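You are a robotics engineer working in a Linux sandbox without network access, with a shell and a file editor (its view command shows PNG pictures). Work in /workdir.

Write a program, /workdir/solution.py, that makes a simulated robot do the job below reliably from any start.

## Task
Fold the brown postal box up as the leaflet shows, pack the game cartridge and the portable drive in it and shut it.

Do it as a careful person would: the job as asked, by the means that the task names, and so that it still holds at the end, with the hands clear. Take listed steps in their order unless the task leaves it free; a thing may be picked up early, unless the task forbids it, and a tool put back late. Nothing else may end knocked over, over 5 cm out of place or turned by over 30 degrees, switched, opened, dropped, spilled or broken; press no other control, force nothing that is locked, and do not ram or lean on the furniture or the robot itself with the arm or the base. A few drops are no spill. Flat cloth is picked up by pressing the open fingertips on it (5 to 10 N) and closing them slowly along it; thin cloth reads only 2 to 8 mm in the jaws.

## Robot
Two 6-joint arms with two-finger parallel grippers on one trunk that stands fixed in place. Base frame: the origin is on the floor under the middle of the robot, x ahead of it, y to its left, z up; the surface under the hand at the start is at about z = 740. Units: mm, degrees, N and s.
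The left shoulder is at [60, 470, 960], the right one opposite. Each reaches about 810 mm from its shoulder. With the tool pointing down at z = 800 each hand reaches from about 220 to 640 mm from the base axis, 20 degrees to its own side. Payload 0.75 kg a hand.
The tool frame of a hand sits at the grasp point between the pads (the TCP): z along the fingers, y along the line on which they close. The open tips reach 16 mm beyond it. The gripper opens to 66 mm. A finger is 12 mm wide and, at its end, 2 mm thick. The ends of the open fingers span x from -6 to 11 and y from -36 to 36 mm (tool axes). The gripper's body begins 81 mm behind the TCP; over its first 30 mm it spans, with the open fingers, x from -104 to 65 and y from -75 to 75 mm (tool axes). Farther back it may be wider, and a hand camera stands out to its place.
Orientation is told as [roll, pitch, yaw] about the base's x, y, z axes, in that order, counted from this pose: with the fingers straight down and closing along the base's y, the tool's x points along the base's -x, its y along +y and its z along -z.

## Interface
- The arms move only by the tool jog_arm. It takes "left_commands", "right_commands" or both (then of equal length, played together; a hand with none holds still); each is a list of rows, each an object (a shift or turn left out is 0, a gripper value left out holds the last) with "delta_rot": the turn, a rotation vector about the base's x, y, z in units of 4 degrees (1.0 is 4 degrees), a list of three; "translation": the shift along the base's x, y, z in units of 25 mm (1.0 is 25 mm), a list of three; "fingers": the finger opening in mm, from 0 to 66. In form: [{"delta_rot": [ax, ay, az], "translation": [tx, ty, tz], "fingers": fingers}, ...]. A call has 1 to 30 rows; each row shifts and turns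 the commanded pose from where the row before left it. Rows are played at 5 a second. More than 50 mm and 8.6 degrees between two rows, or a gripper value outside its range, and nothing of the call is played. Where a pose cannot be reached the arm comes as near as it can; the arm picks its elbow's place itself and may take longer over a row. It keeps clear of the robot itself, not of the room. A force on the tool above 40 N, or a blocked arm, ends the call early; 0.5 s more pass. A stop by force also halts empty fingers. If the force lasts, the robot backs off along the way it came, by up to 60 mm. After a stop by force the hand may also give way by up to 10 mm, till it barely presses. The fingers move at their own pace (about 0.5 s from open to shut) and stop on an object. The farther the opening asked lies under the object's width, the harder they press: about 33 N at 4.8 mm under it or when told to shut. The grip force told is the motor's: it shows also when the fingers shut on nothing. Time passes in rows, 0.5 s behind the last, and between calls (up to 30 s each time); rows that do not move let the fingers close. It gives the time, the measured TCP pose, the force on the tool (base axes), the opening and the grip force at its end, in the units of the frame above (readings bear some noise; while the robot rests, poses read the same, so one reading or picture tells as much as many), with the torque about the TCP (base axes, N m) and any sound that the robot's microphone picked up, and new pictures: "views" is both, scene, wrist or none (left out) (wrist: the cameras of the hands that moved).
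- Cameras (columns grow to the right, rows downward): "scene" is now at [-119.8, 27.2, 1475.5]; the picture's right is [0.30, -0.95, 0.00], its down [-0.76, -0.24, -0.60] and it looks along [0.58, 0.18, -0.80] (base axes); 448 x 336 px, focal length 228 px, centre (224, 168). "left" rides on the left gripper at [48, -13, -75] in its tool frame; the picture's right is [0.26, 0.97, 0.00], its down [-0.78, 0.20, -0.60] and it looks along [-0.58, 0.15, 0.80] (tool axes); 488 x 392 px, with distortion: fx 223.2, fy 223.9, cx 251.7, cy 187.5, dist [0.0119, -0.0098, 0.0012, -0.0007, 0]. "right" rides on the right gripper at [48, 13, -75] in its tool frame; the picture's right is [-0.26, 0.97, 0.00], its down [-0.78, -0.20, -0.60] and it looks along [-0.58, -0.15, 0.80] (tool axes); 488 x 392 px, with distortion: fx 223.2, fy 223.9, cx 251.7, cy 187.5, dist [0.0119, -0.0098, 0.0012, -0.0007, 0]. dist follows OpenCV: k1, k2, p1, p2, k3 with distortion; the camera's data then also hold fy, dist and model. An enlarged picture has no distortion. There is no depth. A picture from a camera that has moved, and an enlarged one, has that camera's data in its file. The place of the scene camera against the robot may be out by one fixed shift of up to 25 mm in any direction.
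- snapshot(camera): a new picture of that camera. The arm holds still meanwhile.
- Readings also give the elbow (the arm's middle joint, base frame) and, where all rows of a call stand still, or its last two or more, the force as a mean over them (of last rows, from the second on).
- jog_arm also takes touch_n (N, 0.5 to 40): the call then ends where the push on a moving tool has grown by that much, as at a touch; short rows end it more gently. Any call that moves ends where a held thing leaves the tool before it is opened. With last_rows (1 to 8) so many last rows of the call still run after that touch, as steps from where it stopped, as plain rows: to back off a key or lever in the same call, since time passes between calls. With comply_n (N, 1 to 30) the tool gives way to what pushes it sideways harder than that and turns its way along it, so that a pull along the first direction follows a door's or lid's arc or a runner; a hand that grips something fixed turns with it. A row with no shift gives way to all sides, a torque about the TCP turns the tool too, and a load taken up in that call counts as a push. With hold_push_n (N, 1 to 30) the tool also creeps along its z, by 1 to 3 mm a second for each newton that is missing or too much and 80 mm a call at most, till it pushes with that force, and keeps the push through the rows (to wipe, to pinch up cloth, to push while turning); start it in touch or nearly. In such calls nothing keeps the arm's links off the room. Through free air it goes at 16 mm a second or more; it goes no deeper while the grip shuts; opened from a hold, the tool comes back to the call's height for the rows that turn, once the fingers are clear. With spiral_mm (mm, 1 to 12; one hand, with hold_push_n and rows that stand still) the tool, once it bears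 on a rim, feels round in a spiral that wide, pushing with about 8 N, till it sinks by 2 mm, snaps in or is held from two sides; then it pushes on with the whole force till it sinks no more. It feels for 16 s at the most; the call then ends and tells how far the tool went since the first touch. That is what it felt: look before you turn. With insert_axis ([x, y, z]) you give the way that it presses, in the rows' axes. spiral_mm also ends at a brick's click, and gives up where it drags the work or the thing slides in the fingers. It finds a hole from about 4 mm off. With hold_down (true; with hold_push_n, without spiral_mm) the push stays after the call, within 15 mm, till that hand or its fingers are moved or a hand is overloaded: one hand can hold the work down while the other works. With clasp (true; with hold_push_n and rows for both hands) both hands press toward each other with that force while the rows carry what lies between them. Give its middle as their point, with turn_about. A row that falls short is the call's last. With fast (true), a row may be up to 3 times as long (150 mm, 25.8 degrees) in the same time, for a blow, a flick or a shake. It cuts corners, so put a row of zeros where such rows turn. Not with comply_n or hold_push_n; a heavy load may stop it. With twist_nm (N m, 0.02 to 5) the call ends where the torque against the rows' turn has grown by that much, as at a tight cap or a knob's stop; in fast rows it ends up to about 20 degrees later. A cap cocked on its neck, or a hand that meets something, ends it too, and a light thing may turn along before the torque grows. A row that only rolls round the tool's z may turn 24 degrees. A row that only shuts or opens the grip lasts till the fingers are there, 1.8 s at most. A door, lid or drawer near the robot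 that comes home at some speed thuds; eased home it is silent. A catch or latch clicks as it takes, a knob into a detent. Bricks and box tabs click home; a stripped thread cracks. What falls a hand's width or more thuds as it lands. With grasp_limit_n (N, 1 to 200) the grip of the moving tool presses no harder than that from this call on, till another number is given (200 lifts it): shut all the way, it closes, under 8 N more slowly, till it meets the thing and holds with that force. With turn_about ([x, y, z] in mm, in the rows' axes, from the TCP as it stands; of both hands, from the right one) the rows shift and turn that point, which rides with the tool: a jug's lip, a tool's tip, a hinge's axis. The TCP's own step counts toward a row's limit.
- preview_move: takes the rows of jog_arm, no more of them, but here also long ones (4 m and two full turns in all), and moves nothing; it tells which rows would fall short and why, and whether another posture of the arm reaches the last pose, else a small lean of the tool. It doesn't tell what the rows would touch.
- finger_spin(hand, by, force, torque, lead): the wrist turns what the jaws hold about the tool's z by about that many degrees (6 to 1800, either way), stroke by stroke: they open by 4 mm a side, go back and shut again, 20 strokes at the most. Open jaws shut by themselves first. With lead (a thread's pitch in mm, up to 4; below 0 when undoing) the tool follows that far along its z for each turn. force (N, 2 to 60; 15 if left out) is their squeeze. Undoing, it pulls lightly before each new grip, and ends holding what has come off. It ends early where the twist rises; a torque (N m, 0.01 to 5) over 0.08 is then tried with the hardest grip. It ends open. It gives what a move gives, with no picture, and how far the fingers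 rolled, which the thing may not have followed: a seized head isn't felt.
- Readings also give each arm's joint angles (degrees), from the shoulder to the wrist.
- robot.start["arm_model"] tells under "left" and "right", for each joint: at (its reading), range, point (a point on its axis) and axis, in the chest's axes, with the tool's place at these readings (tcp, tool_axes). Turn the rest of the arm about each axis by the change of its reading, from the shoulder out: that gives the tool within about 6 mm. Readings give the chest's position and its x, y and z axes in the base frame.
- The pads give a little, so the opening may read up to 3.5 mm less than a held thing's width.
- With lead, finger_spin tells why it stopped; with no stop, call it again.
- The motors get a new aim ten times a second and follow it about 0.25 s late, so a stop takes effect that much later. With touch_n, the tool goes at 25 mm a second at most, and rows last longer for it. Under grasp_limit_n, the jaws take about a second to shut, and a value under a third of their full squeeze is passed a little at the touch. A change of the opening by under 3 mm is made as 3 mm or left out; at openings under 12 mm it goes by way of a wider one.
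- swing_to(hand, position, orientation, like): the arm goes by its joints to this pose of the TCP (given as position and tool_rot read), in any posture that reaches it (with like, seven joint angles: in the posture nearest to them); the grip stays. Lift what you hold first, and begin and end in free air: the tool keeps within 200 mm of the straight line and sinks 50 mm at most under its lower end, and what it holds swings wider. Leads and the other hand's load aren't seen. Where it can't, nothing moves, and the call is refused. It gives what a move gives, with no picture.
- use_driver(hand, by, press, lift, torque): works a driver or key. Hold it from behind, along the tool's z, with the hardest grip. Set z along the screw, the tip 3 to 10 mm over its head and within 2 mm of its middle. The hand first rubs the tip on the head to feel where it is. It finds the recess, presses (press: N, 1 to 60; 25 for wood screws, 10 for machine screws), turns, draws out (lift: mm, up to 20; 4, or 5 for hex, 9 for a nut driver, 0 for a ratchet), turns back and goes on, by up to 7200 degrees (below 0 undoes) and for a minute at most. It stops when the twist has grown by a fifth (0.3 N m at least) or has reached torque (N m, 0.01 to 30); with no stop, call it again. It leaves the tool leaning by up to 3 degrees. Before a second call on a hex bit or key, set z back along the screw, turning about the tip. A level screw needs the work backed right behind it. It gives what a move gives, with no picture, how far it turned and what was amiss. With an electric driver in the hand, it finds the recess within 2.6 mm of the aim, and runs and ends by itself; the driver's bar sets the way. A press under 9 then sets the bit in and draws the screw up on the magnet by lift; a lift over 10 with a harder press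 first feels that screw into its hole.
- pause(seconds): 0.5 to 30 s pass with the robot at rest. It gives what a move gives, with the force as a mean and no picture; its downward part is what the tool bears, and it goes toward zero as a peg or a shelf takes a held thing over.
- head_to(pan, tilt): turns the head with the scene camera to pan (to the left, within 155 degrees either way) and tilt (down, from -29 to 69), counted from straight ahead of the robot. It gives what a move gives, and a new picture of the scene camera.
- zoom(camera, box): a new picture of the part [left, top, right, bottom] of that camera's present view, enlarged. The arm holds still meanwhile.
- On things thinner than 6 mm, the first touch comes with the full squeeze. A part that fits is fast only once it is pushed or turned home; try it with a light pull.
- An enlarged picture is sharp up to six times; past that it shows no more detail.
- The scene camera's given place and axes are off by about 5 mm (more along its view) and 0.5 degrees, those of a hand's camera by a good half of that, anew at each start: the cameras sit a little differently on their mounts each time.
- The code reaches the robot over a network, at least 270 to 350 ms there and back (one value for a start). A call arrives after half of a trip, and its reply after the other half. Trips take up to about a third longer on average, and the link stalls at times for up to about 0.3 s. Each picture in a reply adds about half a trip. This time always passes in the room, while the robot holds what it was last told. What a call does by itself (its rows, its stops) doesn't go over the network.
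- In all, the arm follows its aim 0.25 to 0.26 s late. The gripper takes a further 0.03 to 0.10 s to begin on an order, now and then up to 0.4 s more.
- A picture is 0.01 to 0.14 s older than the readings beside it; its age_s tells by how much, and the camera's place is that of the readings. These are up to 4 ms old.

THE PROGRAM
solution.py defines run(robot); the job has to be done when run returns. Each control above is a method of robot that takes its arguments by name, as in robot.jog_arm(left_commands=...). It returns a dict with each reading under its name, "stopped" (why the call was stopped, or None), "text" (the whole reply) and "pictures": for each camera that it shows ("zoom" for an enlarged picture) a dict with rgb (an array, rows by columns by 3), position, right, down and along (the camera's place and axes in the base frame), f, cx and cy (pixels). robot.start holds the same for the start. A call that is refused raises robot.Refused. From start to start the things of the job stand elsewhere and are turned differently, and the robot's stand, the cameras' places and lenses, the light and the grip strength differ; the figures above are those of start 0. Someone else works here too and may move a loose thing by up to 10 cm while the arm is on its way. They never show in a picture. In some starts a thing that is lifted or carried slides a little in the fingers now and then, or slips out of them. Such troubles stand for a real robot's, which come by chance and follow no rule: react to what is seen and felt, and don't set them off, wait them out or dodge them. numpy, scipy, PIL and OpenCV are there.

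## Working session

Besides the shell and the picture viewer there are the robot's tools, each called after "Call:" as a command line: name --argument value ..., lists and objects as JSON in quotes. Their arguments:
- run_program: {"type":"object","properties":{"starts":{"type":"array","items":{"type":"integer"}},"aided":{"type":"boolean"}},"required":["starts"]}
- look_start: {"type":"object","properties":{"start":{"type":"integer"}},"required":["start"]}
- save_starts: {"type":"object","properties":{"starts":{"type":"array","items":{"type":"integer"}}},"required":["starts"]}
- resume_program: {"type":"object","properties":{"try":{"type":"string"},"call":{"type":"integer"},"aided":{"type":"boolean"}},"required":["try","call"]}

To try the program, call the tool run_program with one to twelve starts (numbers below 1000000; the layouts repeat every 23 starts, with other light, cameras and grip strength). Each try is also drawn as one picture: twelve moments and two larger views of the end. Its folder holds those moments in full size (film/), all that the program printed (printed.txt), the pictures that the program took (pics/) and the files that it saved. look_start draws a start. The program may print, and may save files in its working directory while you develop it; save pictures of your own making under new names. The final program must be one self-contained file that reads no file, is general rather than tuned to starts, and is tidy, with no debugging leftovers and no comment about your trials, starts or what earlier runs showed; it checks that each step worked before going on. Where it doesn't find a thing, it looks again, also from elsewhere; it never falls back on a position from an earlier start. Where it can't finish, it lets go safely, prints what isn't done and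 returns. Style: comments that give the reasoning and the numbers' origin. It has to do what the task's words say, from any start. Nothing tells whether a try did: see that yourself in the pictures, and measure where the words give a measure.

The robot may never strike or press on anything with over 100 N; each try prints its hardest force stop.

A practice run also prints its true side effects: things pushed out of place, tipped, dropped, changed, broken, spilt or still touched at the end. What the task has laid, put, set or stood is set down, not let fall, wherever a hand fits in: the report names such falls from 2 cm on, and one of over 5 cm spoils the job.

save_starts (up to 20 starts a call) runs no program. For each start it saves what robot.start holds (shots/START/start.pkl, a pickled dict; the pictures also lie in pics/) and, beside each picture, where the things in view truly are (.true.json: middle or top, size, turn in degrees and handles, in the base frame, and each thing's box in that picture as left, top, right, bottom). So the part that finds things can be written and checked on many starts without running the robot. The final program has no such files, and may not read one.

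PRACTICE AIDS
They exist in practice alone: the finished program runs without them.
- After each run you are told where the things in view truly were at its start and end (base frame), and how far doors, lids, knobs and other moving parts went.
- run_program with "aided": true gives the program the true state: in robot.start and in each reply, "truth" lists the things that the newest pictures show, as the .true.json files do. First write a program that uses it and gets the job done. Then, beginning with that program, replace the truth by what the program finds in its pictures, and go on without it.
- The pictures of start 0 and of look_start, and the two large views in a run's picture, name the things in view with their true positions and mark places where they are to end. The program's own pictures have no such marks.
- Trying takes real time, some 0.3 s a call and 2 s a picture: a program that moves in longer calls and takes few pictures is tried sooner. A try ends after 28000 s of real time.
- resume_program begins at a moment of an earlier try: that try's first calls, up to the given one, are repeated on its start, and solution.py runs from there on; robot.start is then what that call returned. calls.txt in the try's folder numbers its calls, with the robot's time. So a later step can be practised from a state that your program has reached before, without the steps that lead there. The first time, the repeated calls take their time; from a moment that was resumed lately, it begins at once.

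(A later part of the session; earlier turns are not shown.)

View /tmp/m.png

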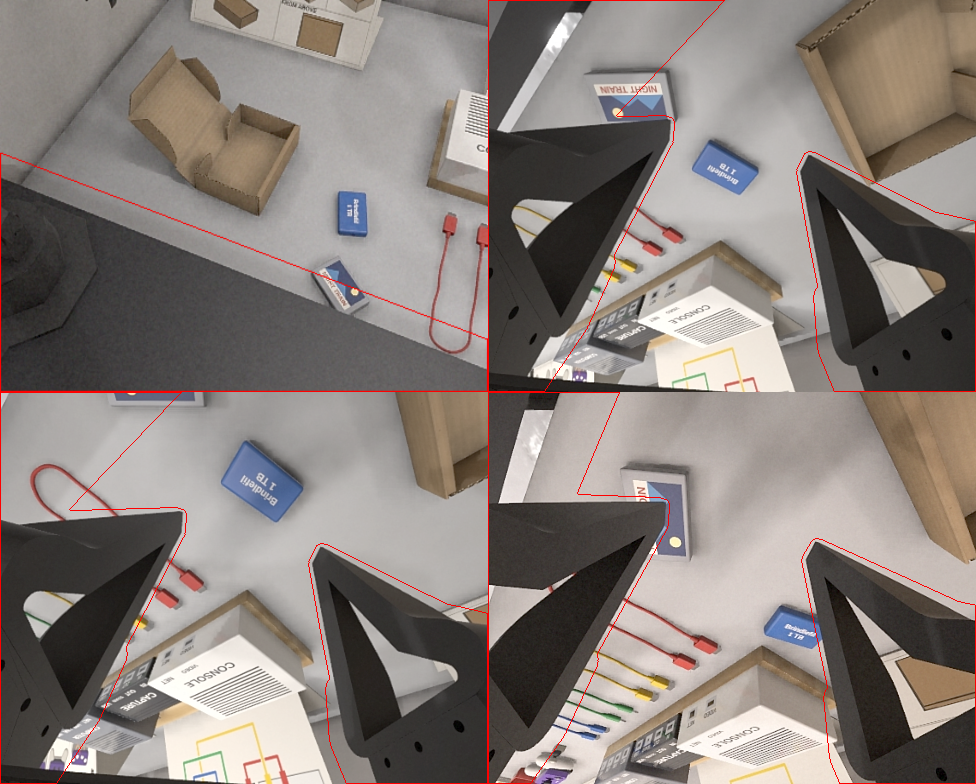

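```bash
cd /workdir; for s in 7 12; do echo "=== $s"; sed -n '/STEP shut/,$p' runs/081_start$s/log.txt | sed 's/close_lid//; s/  */ /g' | cut -c1-190; done; echo; for s in 4 15 16 20 25; do echo "== $s"; sed -n '/STEP shut/,$p' runs/081_start$s/log.txt | grep -v "^.*see" | sed 's/close_lid//; s/  */ /g' | cut -c1-110 | sed -n '7,14p'; done
```

```text
=== 7
[511 1138s] STEP shut
[511 1138s] LIDTRY 0 forced abort
[516 1146s] see /approach a=1.00 (413,250,-3) err(10,12,1.8) back=42 lid=0 flap=57 | off: | T (403,238,741,-5,t0) back=42 lid=0 flap=57 0.1s
[518 1151s] F [-0.2, 0.0, 3.3] g 46.00 0.10 (403,238,741,-5,t0) back=54 lid=1 flap=61
[519 1153s] F [1.7, 1.3, 5.0] g 46.00 0.00 (403,238,741,-5,t0) back=67 lid=4 flap=69
[520 1156s] F [2.4, 1.7, 4.7] g 46.00 0.20 (403,238,741,-5,t0) back=81 lid=6 flap=76
[521 1158s] F [-1.8, 2.2, -2.9] g 39.40 0.80 (403,238,741,-5,t0) back=85 lid=8 flap=90
[522 1160s] F [0.9, -0.6, -0.2] g 31.60 2.30 (403,238,741,-5,t0) back=89 lid=9 flap=105
[523 1163s] F [-7.4, 3.4, 3.6] g 26.10 1.40 (403,238,741,-5,t0) back=90 lid=13 flap=124
[524 1166s] F [-6.1, 6.0, 3.0] g 26.50 2.00 (403,238,741,-5,t0) back=90 lid=36 flap=127
[525 1169s] F [-7.6, 8.0, 4.2] g 26.90 2.70 (402,239,741,-5,t0) back=90 lid=63 flap=126
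[526 1171s] F [-0.9, 1.7, -5.5] g 53.00 0.10 (402,238,741,-5,t0) back=89 lid=46 flap=72
[530 1177s] see /search a=0.99 (412,250,-4) err(10,12,1.5) back=47 lid=30 flap=72 | off: | T (402,238,741,-5,t0) back=48 lid=29 flap=72 4.3s
[530 1177s] LIDTRY 1 
[534 1187s] see /approach a=1.00 (412,251,-3) err(10,13,1.8) back=48 lid=29 flap=71 | off: | T (402,238,741,-5,t0) back=48 lid=29 flap=72 0.1s
[536 1192s] F [2.4, 0.6, 3.7] g 46.00 0.10 (402,238,741,-5,t0) back=49 lid=30 flap=73
[537 1194s] F [2.1, 0.1, 3.5] g 46.00 0.00 (402,238,741,-5,t0) back=50 lid=33 flap=75
[538 1196s] F [2.8, 0.9, 3.6] g 46.00 0.10 (402,238,741,-5,t0) back=53 lid=34 flap=74
[539 1198s] F [-1.6, 1.3, -4.7] g 37.40 0.30 (402,238,741,-5,t0) back=55 lid=41 flap=84
[540 1201s] F [-0.7, 1.3, -3.1] g 33.10 0.50 (402,238,741,-5,t0) back=55 lid=47 flap=96
[541 1203s] F [-4.2, 1.3, 1.5] g 25.40 3.00 (402,238,741,-5,t0) back=56 lid=52 flap=113
[542 1206s] F [-8.4, 7.1, 3.5] g 25.40 2.70 (402,238,741,-5,t0) back=72 lid=58 flap=114
[543 1209s] F [-7.8, 8.6, 3.5] g 25.40 2.10 (401,241,741,-5,t0) back=84 lid=71 flap=114
[544 1212s] F [-10.1, 11.2, 4.2] g 25.00 1.90 (401,245,741,-5,t0) back=86 lid=82 flap=112
[545 1214s] F [8.5, -9.2, -2.8] g 32.80 0.60 (401,246,741,-5,t0) back=86 lid=81 flap=93
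[546 1216s] F [8.8, -7.4, -2.9] g 53.00 0.80 (401,246,741,-5,t0) back=88 lid=81 flap=95
[547 1218s] F [9.8, -7.9, -2.3] g 53.00 0.30 (401,246,741,-5,t0) back=89 lid=92 flap=88
[548 1220s] F [7.8, -6.4, -2.2] g 53.00 0.10 (401,246,741,-5,t0) back=89 lid=93 flap=87
[550 1233s] F [-1.4, 0.6, -5.1] g 53.00 0.20 (401,246,741,-5,t0) back=88 lid=95 flap=84
[553 1237s] see /close_lid a=0.98 (412,258,-3) err(11,12,1.7) back=90 lid=93 | off: flap+6 | T (401,246,741,-5,t0) back=88 lid=95 2.8s
[553 1237s] PRINT Done: shut the lid
[557 1245s] END (401,246,741,-5,t0) side-=91 be-=90 be+=89 back=88 lid=95 wing-=92 (368.0, 250.0, 751.0, -95.0, 0) (435.0, 244.0, 751.0, 85.0, 0) wall 1480
=== 12
[416 917s] STEP shut
[416 917s] LIDTRY 0 forced abort
[421 926s] see /approach a=1.00 (415,249,-5) err(-6,-2,-0.1) back=43 lid=-0 flap=56 | off: | T (421,251,741,-5,t0) back=42 lid=0 flap=56 0.1s
[423 930s] F [0.0, -1.8, 3.4] g 46.10 0.00 (421,251,741,-5,t0) back=55 lid=2 flap=61
[424 933s] F [0.2, 1.4, 4.1] g 46.10 0.00 (421,251,741,-5,t0) back=68 lid=4 flap=67
[425 935s] F [2.3, 0.3, 4.9] g 46.20 0.60 (421,251,741,-5,t0) back=81 lid=6 flap=77
[426 937s] F [-1.5, 1.3, -2.7] g 39.80 0.80 (421,251,741,-5,t0) back=86 lid=8 flap=89
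[427 938s] F [-0.6, 0.3, -1.1] g 31.00 0.50 (421,251,741,-5,t0) back=89 lid=10 flap=107
[428 941s] F [-7.1, 3.3, 3.5] g 26.60 0.80 (421,251,741,-5,t0) back=90 lid=14 flap=120
[429 944s] F [-5.2, 5.2, 3.5] g 26.90 1.80 (421,251,741,-5,t0) back=90 lid=37 flap=121
[430 947s] F [-6.8, 7.0, 2.0] g 27.20 2.40 (420,253,741,-5,t0) back=90 lid=63 flap=119
[431 949s] F [2.1, -2.8, -5.2] g 53.30 0.10 (420,252,741,-5,t0) back=89 lid=46 flap=70
[435 955s] see /search a=0.95 (415,250,-5) err(-5,-2,-0.4) back=48 lid=29 flap=72 | off: | T (420,252,741,-5,t0) back=48 lid=29 flap=70 4.3s
[435 955s] LIDTRY 1 
[439 964s] see /approach a=1.00 (415,250,-5) err(-5,-2,-0.3) back=48 lid=28 flap=70 | off: | T (420,252,741,-5,t0) back=48 lid=29 flap=70 0.1s
[441 969s] F [0.0, -0.5, 4.1] g 46.20 0.80 (420,252,741,-5,t0) back=48 lid=31 flap=71
[442 971s] F [2.0, 1.8, 3.3] g 46.20 0.10 (420,252,741,-5,t0) back=49 lid=34 flap=75
[443 974s] F [0.8, 0.6, 4.2] g 46.20 0.20 (420,252,741,-5,t0) back=52 lid=35 flap=75
[444 976s] F [0.4, 1.3, -4.2] g 39.70 0.20 (420,252,741,-5,t0) back=55 lid=42 flap=86
[445 978s] F [0.1, 0.3, -2.9] g 31.80 0.50 (420,252,741,-5,t0) back=55 lid=49 flap=94
[446 980s] F [-7.0, 2.1, 2.8] g 26.40 1.10 (420,252,741,-5,t0) back=54 lid=55 flap=103
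[447 983s] F [-6.4, 8.6, 8.8] g 27.40 3.10 (422,243,741,-5,t0) back=66 lid=60 flap=109
[448 986s] F [-7.8, 15.3, 24.0] g 30.40 13.30 (426,226,741,-4,t0) back=69 lid=59 flap=135
[449 989s] F [9.7, -11.0, -4.5] g 25.80 2.20 (426,208,742,-1,t0) back=79 lid=48 flap=136
[449 989s] TEXT stopped in row 8 (left hand): the force on the tool passed its limit at 40 N (the readings are from after the stop); the commanded pose is now the measured one /close_lid/pla
[449 989s] PRINT Could not shut the lid: stopped in row 8 (left hand): the force on the tool passed its limit at 40 N (the readings are from after the stop); the
[457 1000s] see shut/search a=0.94 (421,207,-2) err(-6,-1,-0.6) back=49 lid=30 flap=80 | off: | T (427,208,741,-1,t0) back=49 lid=31 flap=78 4.8s
[457 1000s] LIDTRY 2 
[461 1009s] see /approach a=0.99 (421,207,-1) err(-6,-1,-0.5) back=50 lid=30 flap=77 | off: | T (427,208,741,-1,t0) back=49 lid=31 flap=78 0.1s
[463 1014s] F [1.0, 0.7, 4.5] g 45.80 0.00 (427,208,741,-1,t0) back=49 lid=31 flap=79
[464 1016s] F [0.0, 0.5, 3.2] g 45.80 0.50 (427,208,741,-1,t0) back=50 lid=33 flap=80
[465 1019s] F [1.7, 1.1, 4.0] g 45.80 0.10 (427,208,741,-1,t0) back=53 lid=34 flap=79
[466 1021s] F [0.3, 1.4, -4.0] g 39.00 0.20 (427,208,741,-1,t0) back=55 lid=41 flap=89
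[467 1023s] F [0.6, 0.9, -3.3] g 30.70 0.40 (427,208,741,-1,t0) back=55 lid=47 flap=102
[468 1024s] F [-7.4, 3.6, 2.7] g 25.40 0.90 (427,208,741,-1,t0) back=56 lid=52 flap=113
[469 1027s] F [-8.4, 9.5, 6.0] g 26.20 3.10 (428,205,741,-1,t0) back=68 lid=59 flap=114
[470 1030s] F [-8.0, 14.2, 22.5] g 30.10 10.90 (435,185,741,-1,t0) back=72 lid=58 flap=136
[471 1033s] F [-10.6, 13.4, 7.2] g 27.20 4.80 (425,186,741,-3,t0) back=91 lid=68 flap=148
[472 1035s] F [8.2, -8.5, 3.7] g 34.60 4.80 (427,177,741,-2,t0) back=91 lid=61 flap=149
[473 1038s] F [5.3, -4.1, 10.4] g 54.10 5.00 (428,170,741,-1,t0) back=91 lid=54 flap=130
[474 1040s] F [-2.1, 2.7, 39.8] g 55.80 11.10 (432,165,741,-1,t0) back=91 lid=46 flap=128
[475 1041s] F [-7.3, 7.9, 0.7] g 51.80 1.50 (434,163,741,-1,t0) back=91 lid=44 flap=134
[475 1041s] TEXT stopped in row 2 (left hand): the force on the tool passed its limit at 46 N (the readings are from after the stop); the commanded pose is now the measured one /close_lid/pl
[475 1041s] PRINT Could not shut the lid: stopped in row 2 (left hand): the force on the tool passed its limit at 46 N (the readings are from after the stop); the
[483 1051s] see shut/search a=0.98 (430,151,-0) err(-6,-1,-0.1) back=49 lid=34 flap=86 | off: | T (436,152,741,0,t0) back=49 lid=34 flap=86 4.9s
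[483 1051s] PRINT Stopped: could not shut the lid. Not done: shut the lid
[490 1064s] END (436,152,741,0,t0) be-=91 be+=91 back=49 lid=34 wing-=93 wing+=93 flap=86 (404.0, 146.0, 751.0, 92.0, 0) (472.0, 151.0, 751.0, -90.0, 0) wall 1345

== 4
[410 884s] F [-7.3, 3.8, 3.8] g 26.30 1.30 (422,249,741,-4,t0) back=90 lid=14 flap=121
[411 887s] F [-7.7, 4.9, 2.9] g 26.80 2.90 (422,249,741,-4,t0) back=90 lid=38 flap=123
[412 890s] F [-7.1, 8.6, 2.6] g 26.90 2.80 (420,251,741,-4,t0) back=90 lid=63 flap=122
[413 892s] F [-8.2, 10.7, 3.3] g 26.90 2.70 (419,253,741,-4,t0) back=90 lid=77 flap=121
[414 895s] F [9.8, -9.6, -3.8] g 32.50 0.80 (419,253,741,-4,t0) back=87 lid=81 flap=94
[415 897s] F [10.6, -6.7, -2.6] g 53.10 0.90 (419,252,741,-4,t0) back=89 lid=81 flap=95
[416 898s] F [9.2, -6.6, -2.1] g 53.00 0.50 (419,252,741,-4,t0) back=90 lid=91 flap=89
[417 900s] F [7.0, -6.8, -1.2] g 53.00 0.70 (419,252,741,-4,t0) back=90 lid=92 flap=88
== 15
[464 1011s] F [-8.6, 2.4, 3.4] g 26.60 1.30 (431,248,741,-4,t0) back=88 lid=20 flap=116
[465 1014s] F [-7.4, 5.7, 2.8] g 26.60 2.20 (431,248,741,-4,t0) back=90 lid=38 flap=119
[466 1017s] F [-8.6, 9.2, 2.4] g 26.90 2.00 (430,250,741,-4,t0) back=90 lid=64 flap=118
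[467 1020s] F [-8.0, 11.3, 4.8] g 26.90 2.50 (430,250,741,-4,t0) back=87 lid=78 flap=117
[468 1022s] F [10.5, -10.2, -3.2] g 33.20 0.50 (429,251,741,-4,t0) back=86 lid=81 flap=93
[469 1024s] F [9.1, -7.9, -2.0] g 52.50 0.20 (429,251,741,-4,t0) back=87 lid=82 flap=93
[470 1026s] F [9.0, -7.5, -2.9] g 52.50 0.40 (429,251,741,-4,t0) back=89 lid=91 flap=89
[471 1027s] F [6.1, -5.4, -0.4] g 52.50 0.10 (429,251,741,-4,t0) back=89 lid=92 flap=88
== 16
[446 980s] F [-7.7, 3.8, 3.9] g 24.40 1.40 (413,252,741,-6,t0) back=90 lid=14 flap=124
[447 983s] F [-6.6, 5.7, 3.1] g 25.60 2.60 (413,252,741,-6,t0) back=90 lid=37 flap=125
[448 986s] F [-6.9, 7.3, 2.8] g 25.60 2.40 (413,252,741,-6,t0) back=90 lid=62 flap=125
[449 989s] F [-6.8, 8.4, 3.6] g 25.60 2.70 (413,252,741,-6,t0) back=88 lid=78 flap=124
[450 991s] F [5.2, -8.1, -1.8] g 32.80 0.40 (412,254,741,-7,t0) back=86 lid=80 flap=94
[451 993s] F [8.1, -7.1, -3.6] g 52.50 1.30 (412,254,741,-7,t0) back=88 lid=80 flap=95
[452 995s] F [8.8, -7.0, -3.1] g 52.30 0.60 (412,254,741,-7,t0) back=90 lid=90 flap=90
[453 997s] F [7.3, -6.0, -1.1] g 52.10 0.00 (412,254,741,-7,t0) back=90 lid=92 flap=88
== 20
[546 1145s] F [-6.7, 3.8, 3.6] g 24.70 1.80 (429,249,741,-4,t0) back=90 lid=14 flap=122
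[547 1148s] F [-6.6, 5.4, 3.3] g 25.10 2.60 (427,250,741,-4,t0) back=90 lid=38 flap=124
[548 1151s] F [-7.7, 10.1, 2.1] g 25.30 2.10 (426,253,741,-5,t0) back=90 lid=64 flap=123
[549 1153s] F [-8.8, 10.7, 4.5] g 25.30 2.60 (425,254,741,-5,t0) back=88 lid=79 flap=122
[550 1156s] F [5.0, -6.3, -2.4] g 33.40 0.10 (424,256,741,-5,t0) back=86 lid=81 flap=93
[551 1157s] F [10.0, -8.2, -1.8] g 53.40 0.90 (424,256,741,-5,t0) back=88 lid=82 flap=94
[552 1159s] F [9.4, -7.9, -3.1] g 53.00 0.10 (424,256,741,-5,t0) back=90 lid=92 flap=89
[553 1161s] F [8.8, -7.2, -1.7] g 53.00 0.30 (424,256,741,-5,t0) back=90 lid=93 flap=87
== 25
[463 1001s] F [-6.7, 3.4, 3.4] g 26.30 1.30 (417,243,741,-4,t0) back=90 lid=14 flap=119
[464 1004s] F [-4.7, 5.7, 3.8] g 26.70 2.00 (416,244,741,-5,t0) back=90 lid=38 flap=120
[465 1007s] F [-6.8, 7.6, 2.8] g 27.20 2.60 (413,247,741,-5,t0) back=90 lid=63 flap=119
[466 1010s] F [-7.6, 10.5, 4.5] g 27.00 2.80 (412,249,741,-5,t0) back=90 lid=76 flap=118
[467 1012s] F [8.2, -9.5, -3.4] g 32.60 0.60 (412,249,741,-5,t0) back=87 lid=82 flap=93
[468 1014s] F [9.4, -7.8, -2.9] g 52.50 0.90 (412,248,741,-5,t0) back=88 lid=82 flap=94
[469 1016s] F [8.4, -7.8, -3.6] g 52.40 0.50 (412,248,741,-5,t0) back=90 lid=92 flap=89
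[470 1018s] F [7.7, -6.1, -1.9] g 52.40 0.20 (412,248,741,-5,t0) back=90 lid=93 flap=87
```

```bash
cd /workdir; for s in 4 7 8 11 12 15 16 20 25; do echo "== $s"; awk '/EARTRY/{printf "%s %s %s %s%s%s%s%s -> ",$4,$5,$6,$7,$8,$9,$10,$11} /see.*fold_ear a=/{split($0,a,"| T"); print substr($0,index($0,"| T"),60)}' runs/081_start$s/log.txt; done; grep -n "def from_above" -A16 src/b_vision.py; grep -n "def hide" -A12 src/b_vision.py | head -60; grep -n "STAND" src/a_model.py src/b_vision.py | head; sed -n '/STEP pack/,/STEP shut/p' runs/081_start7/log.txt | cut -c1-170
```

```text
== 4
front ear- 0 (19,39,5,105,7) -> | T (423,311,742,-29,t0) side-=87 fe-=89 1.9s
back ear- 0 (19,39,5,105,7) -> | T (421,310,741,-30,t0) side-=84 be-=91 1.8s
back ear+ 0 (19,39,5,105,7) -> | T (420,303,742,-24,t0) side+=80 be+=87 1.3s
front ear+ 0 (19,39,5,105,7) -> | T (421,301,742,-24,t0) side+=80 fe+=91 1.6s
== 7
front ear- 0 (19,39,8,105,7) -> | T (374,369,742,8,t0) side-=86 fe-=53 1.3s
front ear- 1 (19,39,5,70,8) -> | T (405,303,741,-32,t0) side-=86 fe-=90 1.9s
back ear- 0 (19,39,8,105,7) -> | T (405,299,742,-34,t0) side-=81 be-=90 2.0s
back ear+ 0 (19,39,8,105,7) -> | T (471,202,742,33,t0) side+=86 be+=40 1.6s
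back ear+ 1 (19,39,5,70,8) -> | T (406,296,741,-26,t0) side+=83 be+=88 1.7s
front ear+ 0 (19,39,8,105,7) -> | T (453,310,742,-52,t0) side+=84 fe+=66 1.6s
== 8
front ear- 0 (19,39,5,70,8) -> | T (416,327,742,-29,t0) side-=88 fe-=89 2.8s
back ear- 0 (19,39,5,70,8) -> | T (412,325,741,-30,t0) side-=87 be-=91 2.0s
back ear+ 0 (19,39,5,70,8) -> | T (412,323,742,-29,t0) side+=83 be+=92 1.6s
front ear+ 0 (19,39,5,70,8) -> | T (413,323,742,-30,t0) side+=85 fe+=90 1.6s
== 11
front ear- 0 (19,39,8,105,7) -> | T (395,376,742,2,t0) side-=88 fe-=62 1.6s
front ear- 1 (19,39,5,70,8) -> | T (418,328,742,-28,t0) side-=88 fe-=90 1.7s
back ear- 0 (19,39,8,105,7) -> | T (415,327,742,-30,t0) side-=85 be-=90 1.7s
back ear+ 0 (19,39,8,105,7) -> | T (499,232,742,42,t0) side+=84 be+=38 1.4s
back ear+ 1 (19,39,5,70,8) -> | T (418,321,741,-24,t0) side+=82 be+=89 1.4s
front ear+ 0 (19,39,8,105,7) -> | T (419,320,741,-26,t0) side+=80 fe+=90 2.6s
== 12
front ear- 0 (19,39,5,70,8) -> | T (418,321,741,-29,t0) side-=87 fe-=87 1.4s
back ear- 0 (19,39,5,70,8) -> | T (412,321,741,-31,t0) side-=86 be-=90 1.8s
back ear+ 0 (19,39,5,70,8) -> | T (413,314,741,-27,t0) side+=84 be+=89 1.6s
front ear+ 0 (19,39,5,70,8) -> | T (414,312,742,-27,t0) side+=86 fe+=90 1.5s
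== 15
front ear- 0 (19,39,8,105,7) -> | T (405,374,742,2,t0) side-=89 fe-=61 1.7s
front ear- 1 (19,39,5,70,8) -> | T (423,323,742,-29,t0) side-=89 fe-=89 2.0s
back ear- 0 (19,39,8,105,7) -> | T (402,314,742,-42,t0) side-=87 be-=80 1.8s
back ear+ 0 (19,39,8,105,7) -> | T (472,200,742,35,t0) side+=87 be+=31 1.7s
back ear+ 1 (19,39,5,70,8) -> | T (429,314,741,-27,t0) side+=84 be+=90 1.6s
front ear+ 0 (19,39,8,105,7) -> | T (472,324,742,-49,t0) side+=84 fe+=70 1.7s
== 16
front ear- 0 (19,39,5,70,8) -> | T (388,375,742,4,t0) side-=90 fe-=58 1.6s
front ear- 1 (19,39,5,105,7) -> | T (414,318,742,-28,t0) side-=88 fe-=89 1.7s
back ear- 0 (19,39,5,70,8) -> | T (409,315,741,-30,t0) side-=88 be-=90 2.2s
back ear+ 0 (19,39,5,70,8) -> | T (478,225,742,35,t0) side+=86 be+=43 1.4s
back ear+ 1 (19,39,5,105,7) -> | T (416,312,742,-27,t0) side+=82 be+=90 1.5s
front ear+ 0 (19,39,5,70,8) -> | T (418,313,742,-28,t0) side+=83 fe+=89 2.6s
== 20
front ear- 0 (19,39,8,105,7) -> | T (402,373,742,7,t0) side-=87 fe-=57 1.6s
front ear- 1 (19,39,5,70,8) -> | T (424,316,742,-29,t0) side-=87 fe-=89 1.8s
back ear- 0 (19,39,8,105,7) -> | T (419,317,741,-30,t0) side-=86 be-=91 2.0s
back ear+ 0 (19,39,8,105,7) -> | T (510,222,742,46,t0) side+=87 be+=30 2.2s
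back ear+ 1 (19,39,5,70,8) -> | T (428,308,742,-25,t0) side+=87 be+=89 1.6s
front ear+ 0 (19,39,8,105,7) -> | T (494,322,742,-62,t0) side+=87 fe+=55 1.5s
front ear+ 1 (19,39,5,70,8) -> | T (429,313,741,-28,t0) side+=88 fe+=90 1.3s
== 25
front ear- 0 (19,39,5,70,8) -> | T (388,372,741,9,t0) side-=88 fe-=54 1.5s
front ear- 1 (19,39,5,105,7) -> | T (422,308,741,-28,t0) side-=86 fe-=89 1.3s
back ear- 0 (19,39,5,70,8) -> | T (418,308,741,-28,t0) side-=85 be-=92 1.8s
back ear+ 0 (19,39,5,70,8) -> | T (467,231,742,24,t0) side+=88 be+=49 1.5s
back ear+ 1 (19,39,5,105,7) -> | T (420,306,742,-28,t0) side+=84 be+=91 1.5s
front ear+ 0 (19,39,5,70,8) -> | T (431,311,742,-34,t0) side+=87 fe+=86 1.6s
78:    def from_above(self, image, centre, reach, step, z):
79-        """The image laid out on a level plane (0 where unseen), with each cell's place."""
80-        across = np.arange(-reach, reach, step)
81-        places = np.stack(np.meshgrid(centre[0] + across, centre[1] + across, [z]), -1)[:, :, 0]
82-        uv = self.project(places)
83-        seen = self.shows(uv) & (self.depth(places) > 10)
84-        return (self.sample(image, uv) * seen).astype(np.float32), seen, places
85-
86-
87-def cardness(view):
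88-    """+1 on card, -1 off it and 0 where the fingers or darkness leave it open."""
89-    return ((view.tint - 0.17) / 0.08).clip(-1, 1) * ((view.grey - 25) / 20).clip(0, 1) * (view.hidden == 0)
90-
91-
92-def silhouettes(view, Rs, ps, shrink):
93-    """The model's shadow in the picture at a lower resolution, for each of a stack of poses."""
94-    corners = []
46:    def hide(self, points, grow):
47-        points = points[self.depth(points) > 3]
48-        if len(points) >= 3:
49-            hull = cv2.convexHull(self.project(points).clip(-4000, 4000).astype(np.int32))
50-            cv2.fillConvexPoly(self.hidden, hull, 1)
51-            cv2.polylines(self.hidden, [hull], True, 1, 2 * grow + 1)
52-
53:    def hide_fingers(self, p, R, opening):
54-        # Sections of a finger as the hand camera shows it: z, x from and to, y from and to.
55-        sections = [(16, -1.5, 8, 0, 2.8), (-20, -14, 16.2, 3.1, 15.5), (-38, -20, 22, 4.7, 22),
56-                    (-52, -28, 31, 6, 26), (-64, -26, 29, 7, 26), (-85, -18, 22, 7, 26)]
57-        for side in (-1, 1):
58-            finger = np.array([(x, side * (opening / 2 + y), z)
59-                               for z, x0, x1, y0, y1 in sections for x in (x0, x1) for y in (y0, y1)])
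60-            self.hide(finger[:12] @ R.T + p, 3)
61-            self.hide(finger[8:] @ R.T + p, 9)
62-
63:    def hide_stand(self):
64-        """The robot's stand overhangs the table, and flat card can slide under it."""
65-        self.hide(np.mgrid[-100:STAND_X + 1:61, -700:701:35, 755:STAND_TOP + 1:85].reshape(3, -1).T, 1)
66-
67-    def gradient(self, points, normals):
68-        """Pixels that each point's image moves along its normal, per millimetre in x, y and z."""
69-        d, m = (points - self.p) @ self.R, normals * self.f
70-        z = d[:, 2:]
71-        return np.c_[m / z, -(m * d[:, :2]).sum(1, keepdims=True) / z ** 2] @ self.R.T
72-
73-    def correct(self, change):
74-        turn = rotv(change[3:])
75-        self.p = self.anchor + change[:3] + turn @ (self.p - self.anchor)
src/a_model.py:19:STAND_X, STAND_TOP = 205, 840  # front and top of the platform that the robot stands on
src/b_vision.py:65:        self.hide(np.mgrid[-100:STAND_X + 1:61, -700:701:35, 755:STAND_TOP + 1:85].reshape(3, -1).T, 1)
[436 993s] STEP pack
[441 1002s]   item game cartridge 330 [340.2 -24.  168.7] T (339.0, -12.0, 748.0, 168.0, 0)
[443 1003s]   item portable drive 330 [647.7 105.2 109.3] T (655.0, 115.0, 748.0, -71.0, 0)
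[447 1013s]   item game cartridge 130 [354.6  -2.2 169.4] T (339.0, -12.0, 748.0, 168.0, 0)
[453 1025s]   see pack_item/carry a=0.88 (413,250,-3) err(10,12,1.6)  | off: fe+-11 | T (403,238,741,-5,t0)  1.0s
[454 1025s]   item game cartridge 40 [382.  255.1  86.1] T (371.0, 244.0, 822.0, -95.0, 1)
[460 1036s]   item game cartridge 130 [381.1 259.3  87. ] T (370.0, 243.0, 751.0, -95.0, 0)
[465 1043s]   item portable drive 130 [660.  136.1 110.4] T (655.0, 115.0, 748.0, -71.0, 0)
[470 1056s]      feel -1.1
[477 1076s]   item portable drive 130 [515.1 114.9 111.8] T (502.0, 100.0, 748.0, -70.0, 0)
[481 1084s] TEXT stopped in row 5 (left hand): the held thing left the tool; the commanded pose is now the measured one pack_item/carry/line/follow
[482 1085s] PRINT Could not pack the portable drive: the portable drive is not in the fingers
[490 1098s]   see pack_item/search a=0.98 (413,250,-3) err(10,12,1.5)  | off:  | T (403,238,741,-5,t0)  2.6s
[494 1105s]   item portable drive 330 [491.9  92.3 111. ] T (498.0, 102.0, 748.0, -69.0, 0)
[498 1112s]   item portable drive 130 [511.1 115.3 112.4] T (498.0, 102.0, 748.0, -69.0, 0)
[504 1127s]   see pack_item/carry a=0.75 (413,250,-3) err(10,12,1.6)  | off: fe+-11 | T (403,238,741,-5,t0)  0.9s
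[505 1127s]   item portable drive 40 [447.  248.8  88.5] T (437.0, 235.0, 818.0, 85.0, 1)
[511 1138s]   item portable drive 130 [446.1 249.7  86.6] T (437.0, 237.0, 751.0, 85.0, 0)
[511 1138s] PRINT Done: pack the cartridge and the drive
[511 1138s] STEP shut
```

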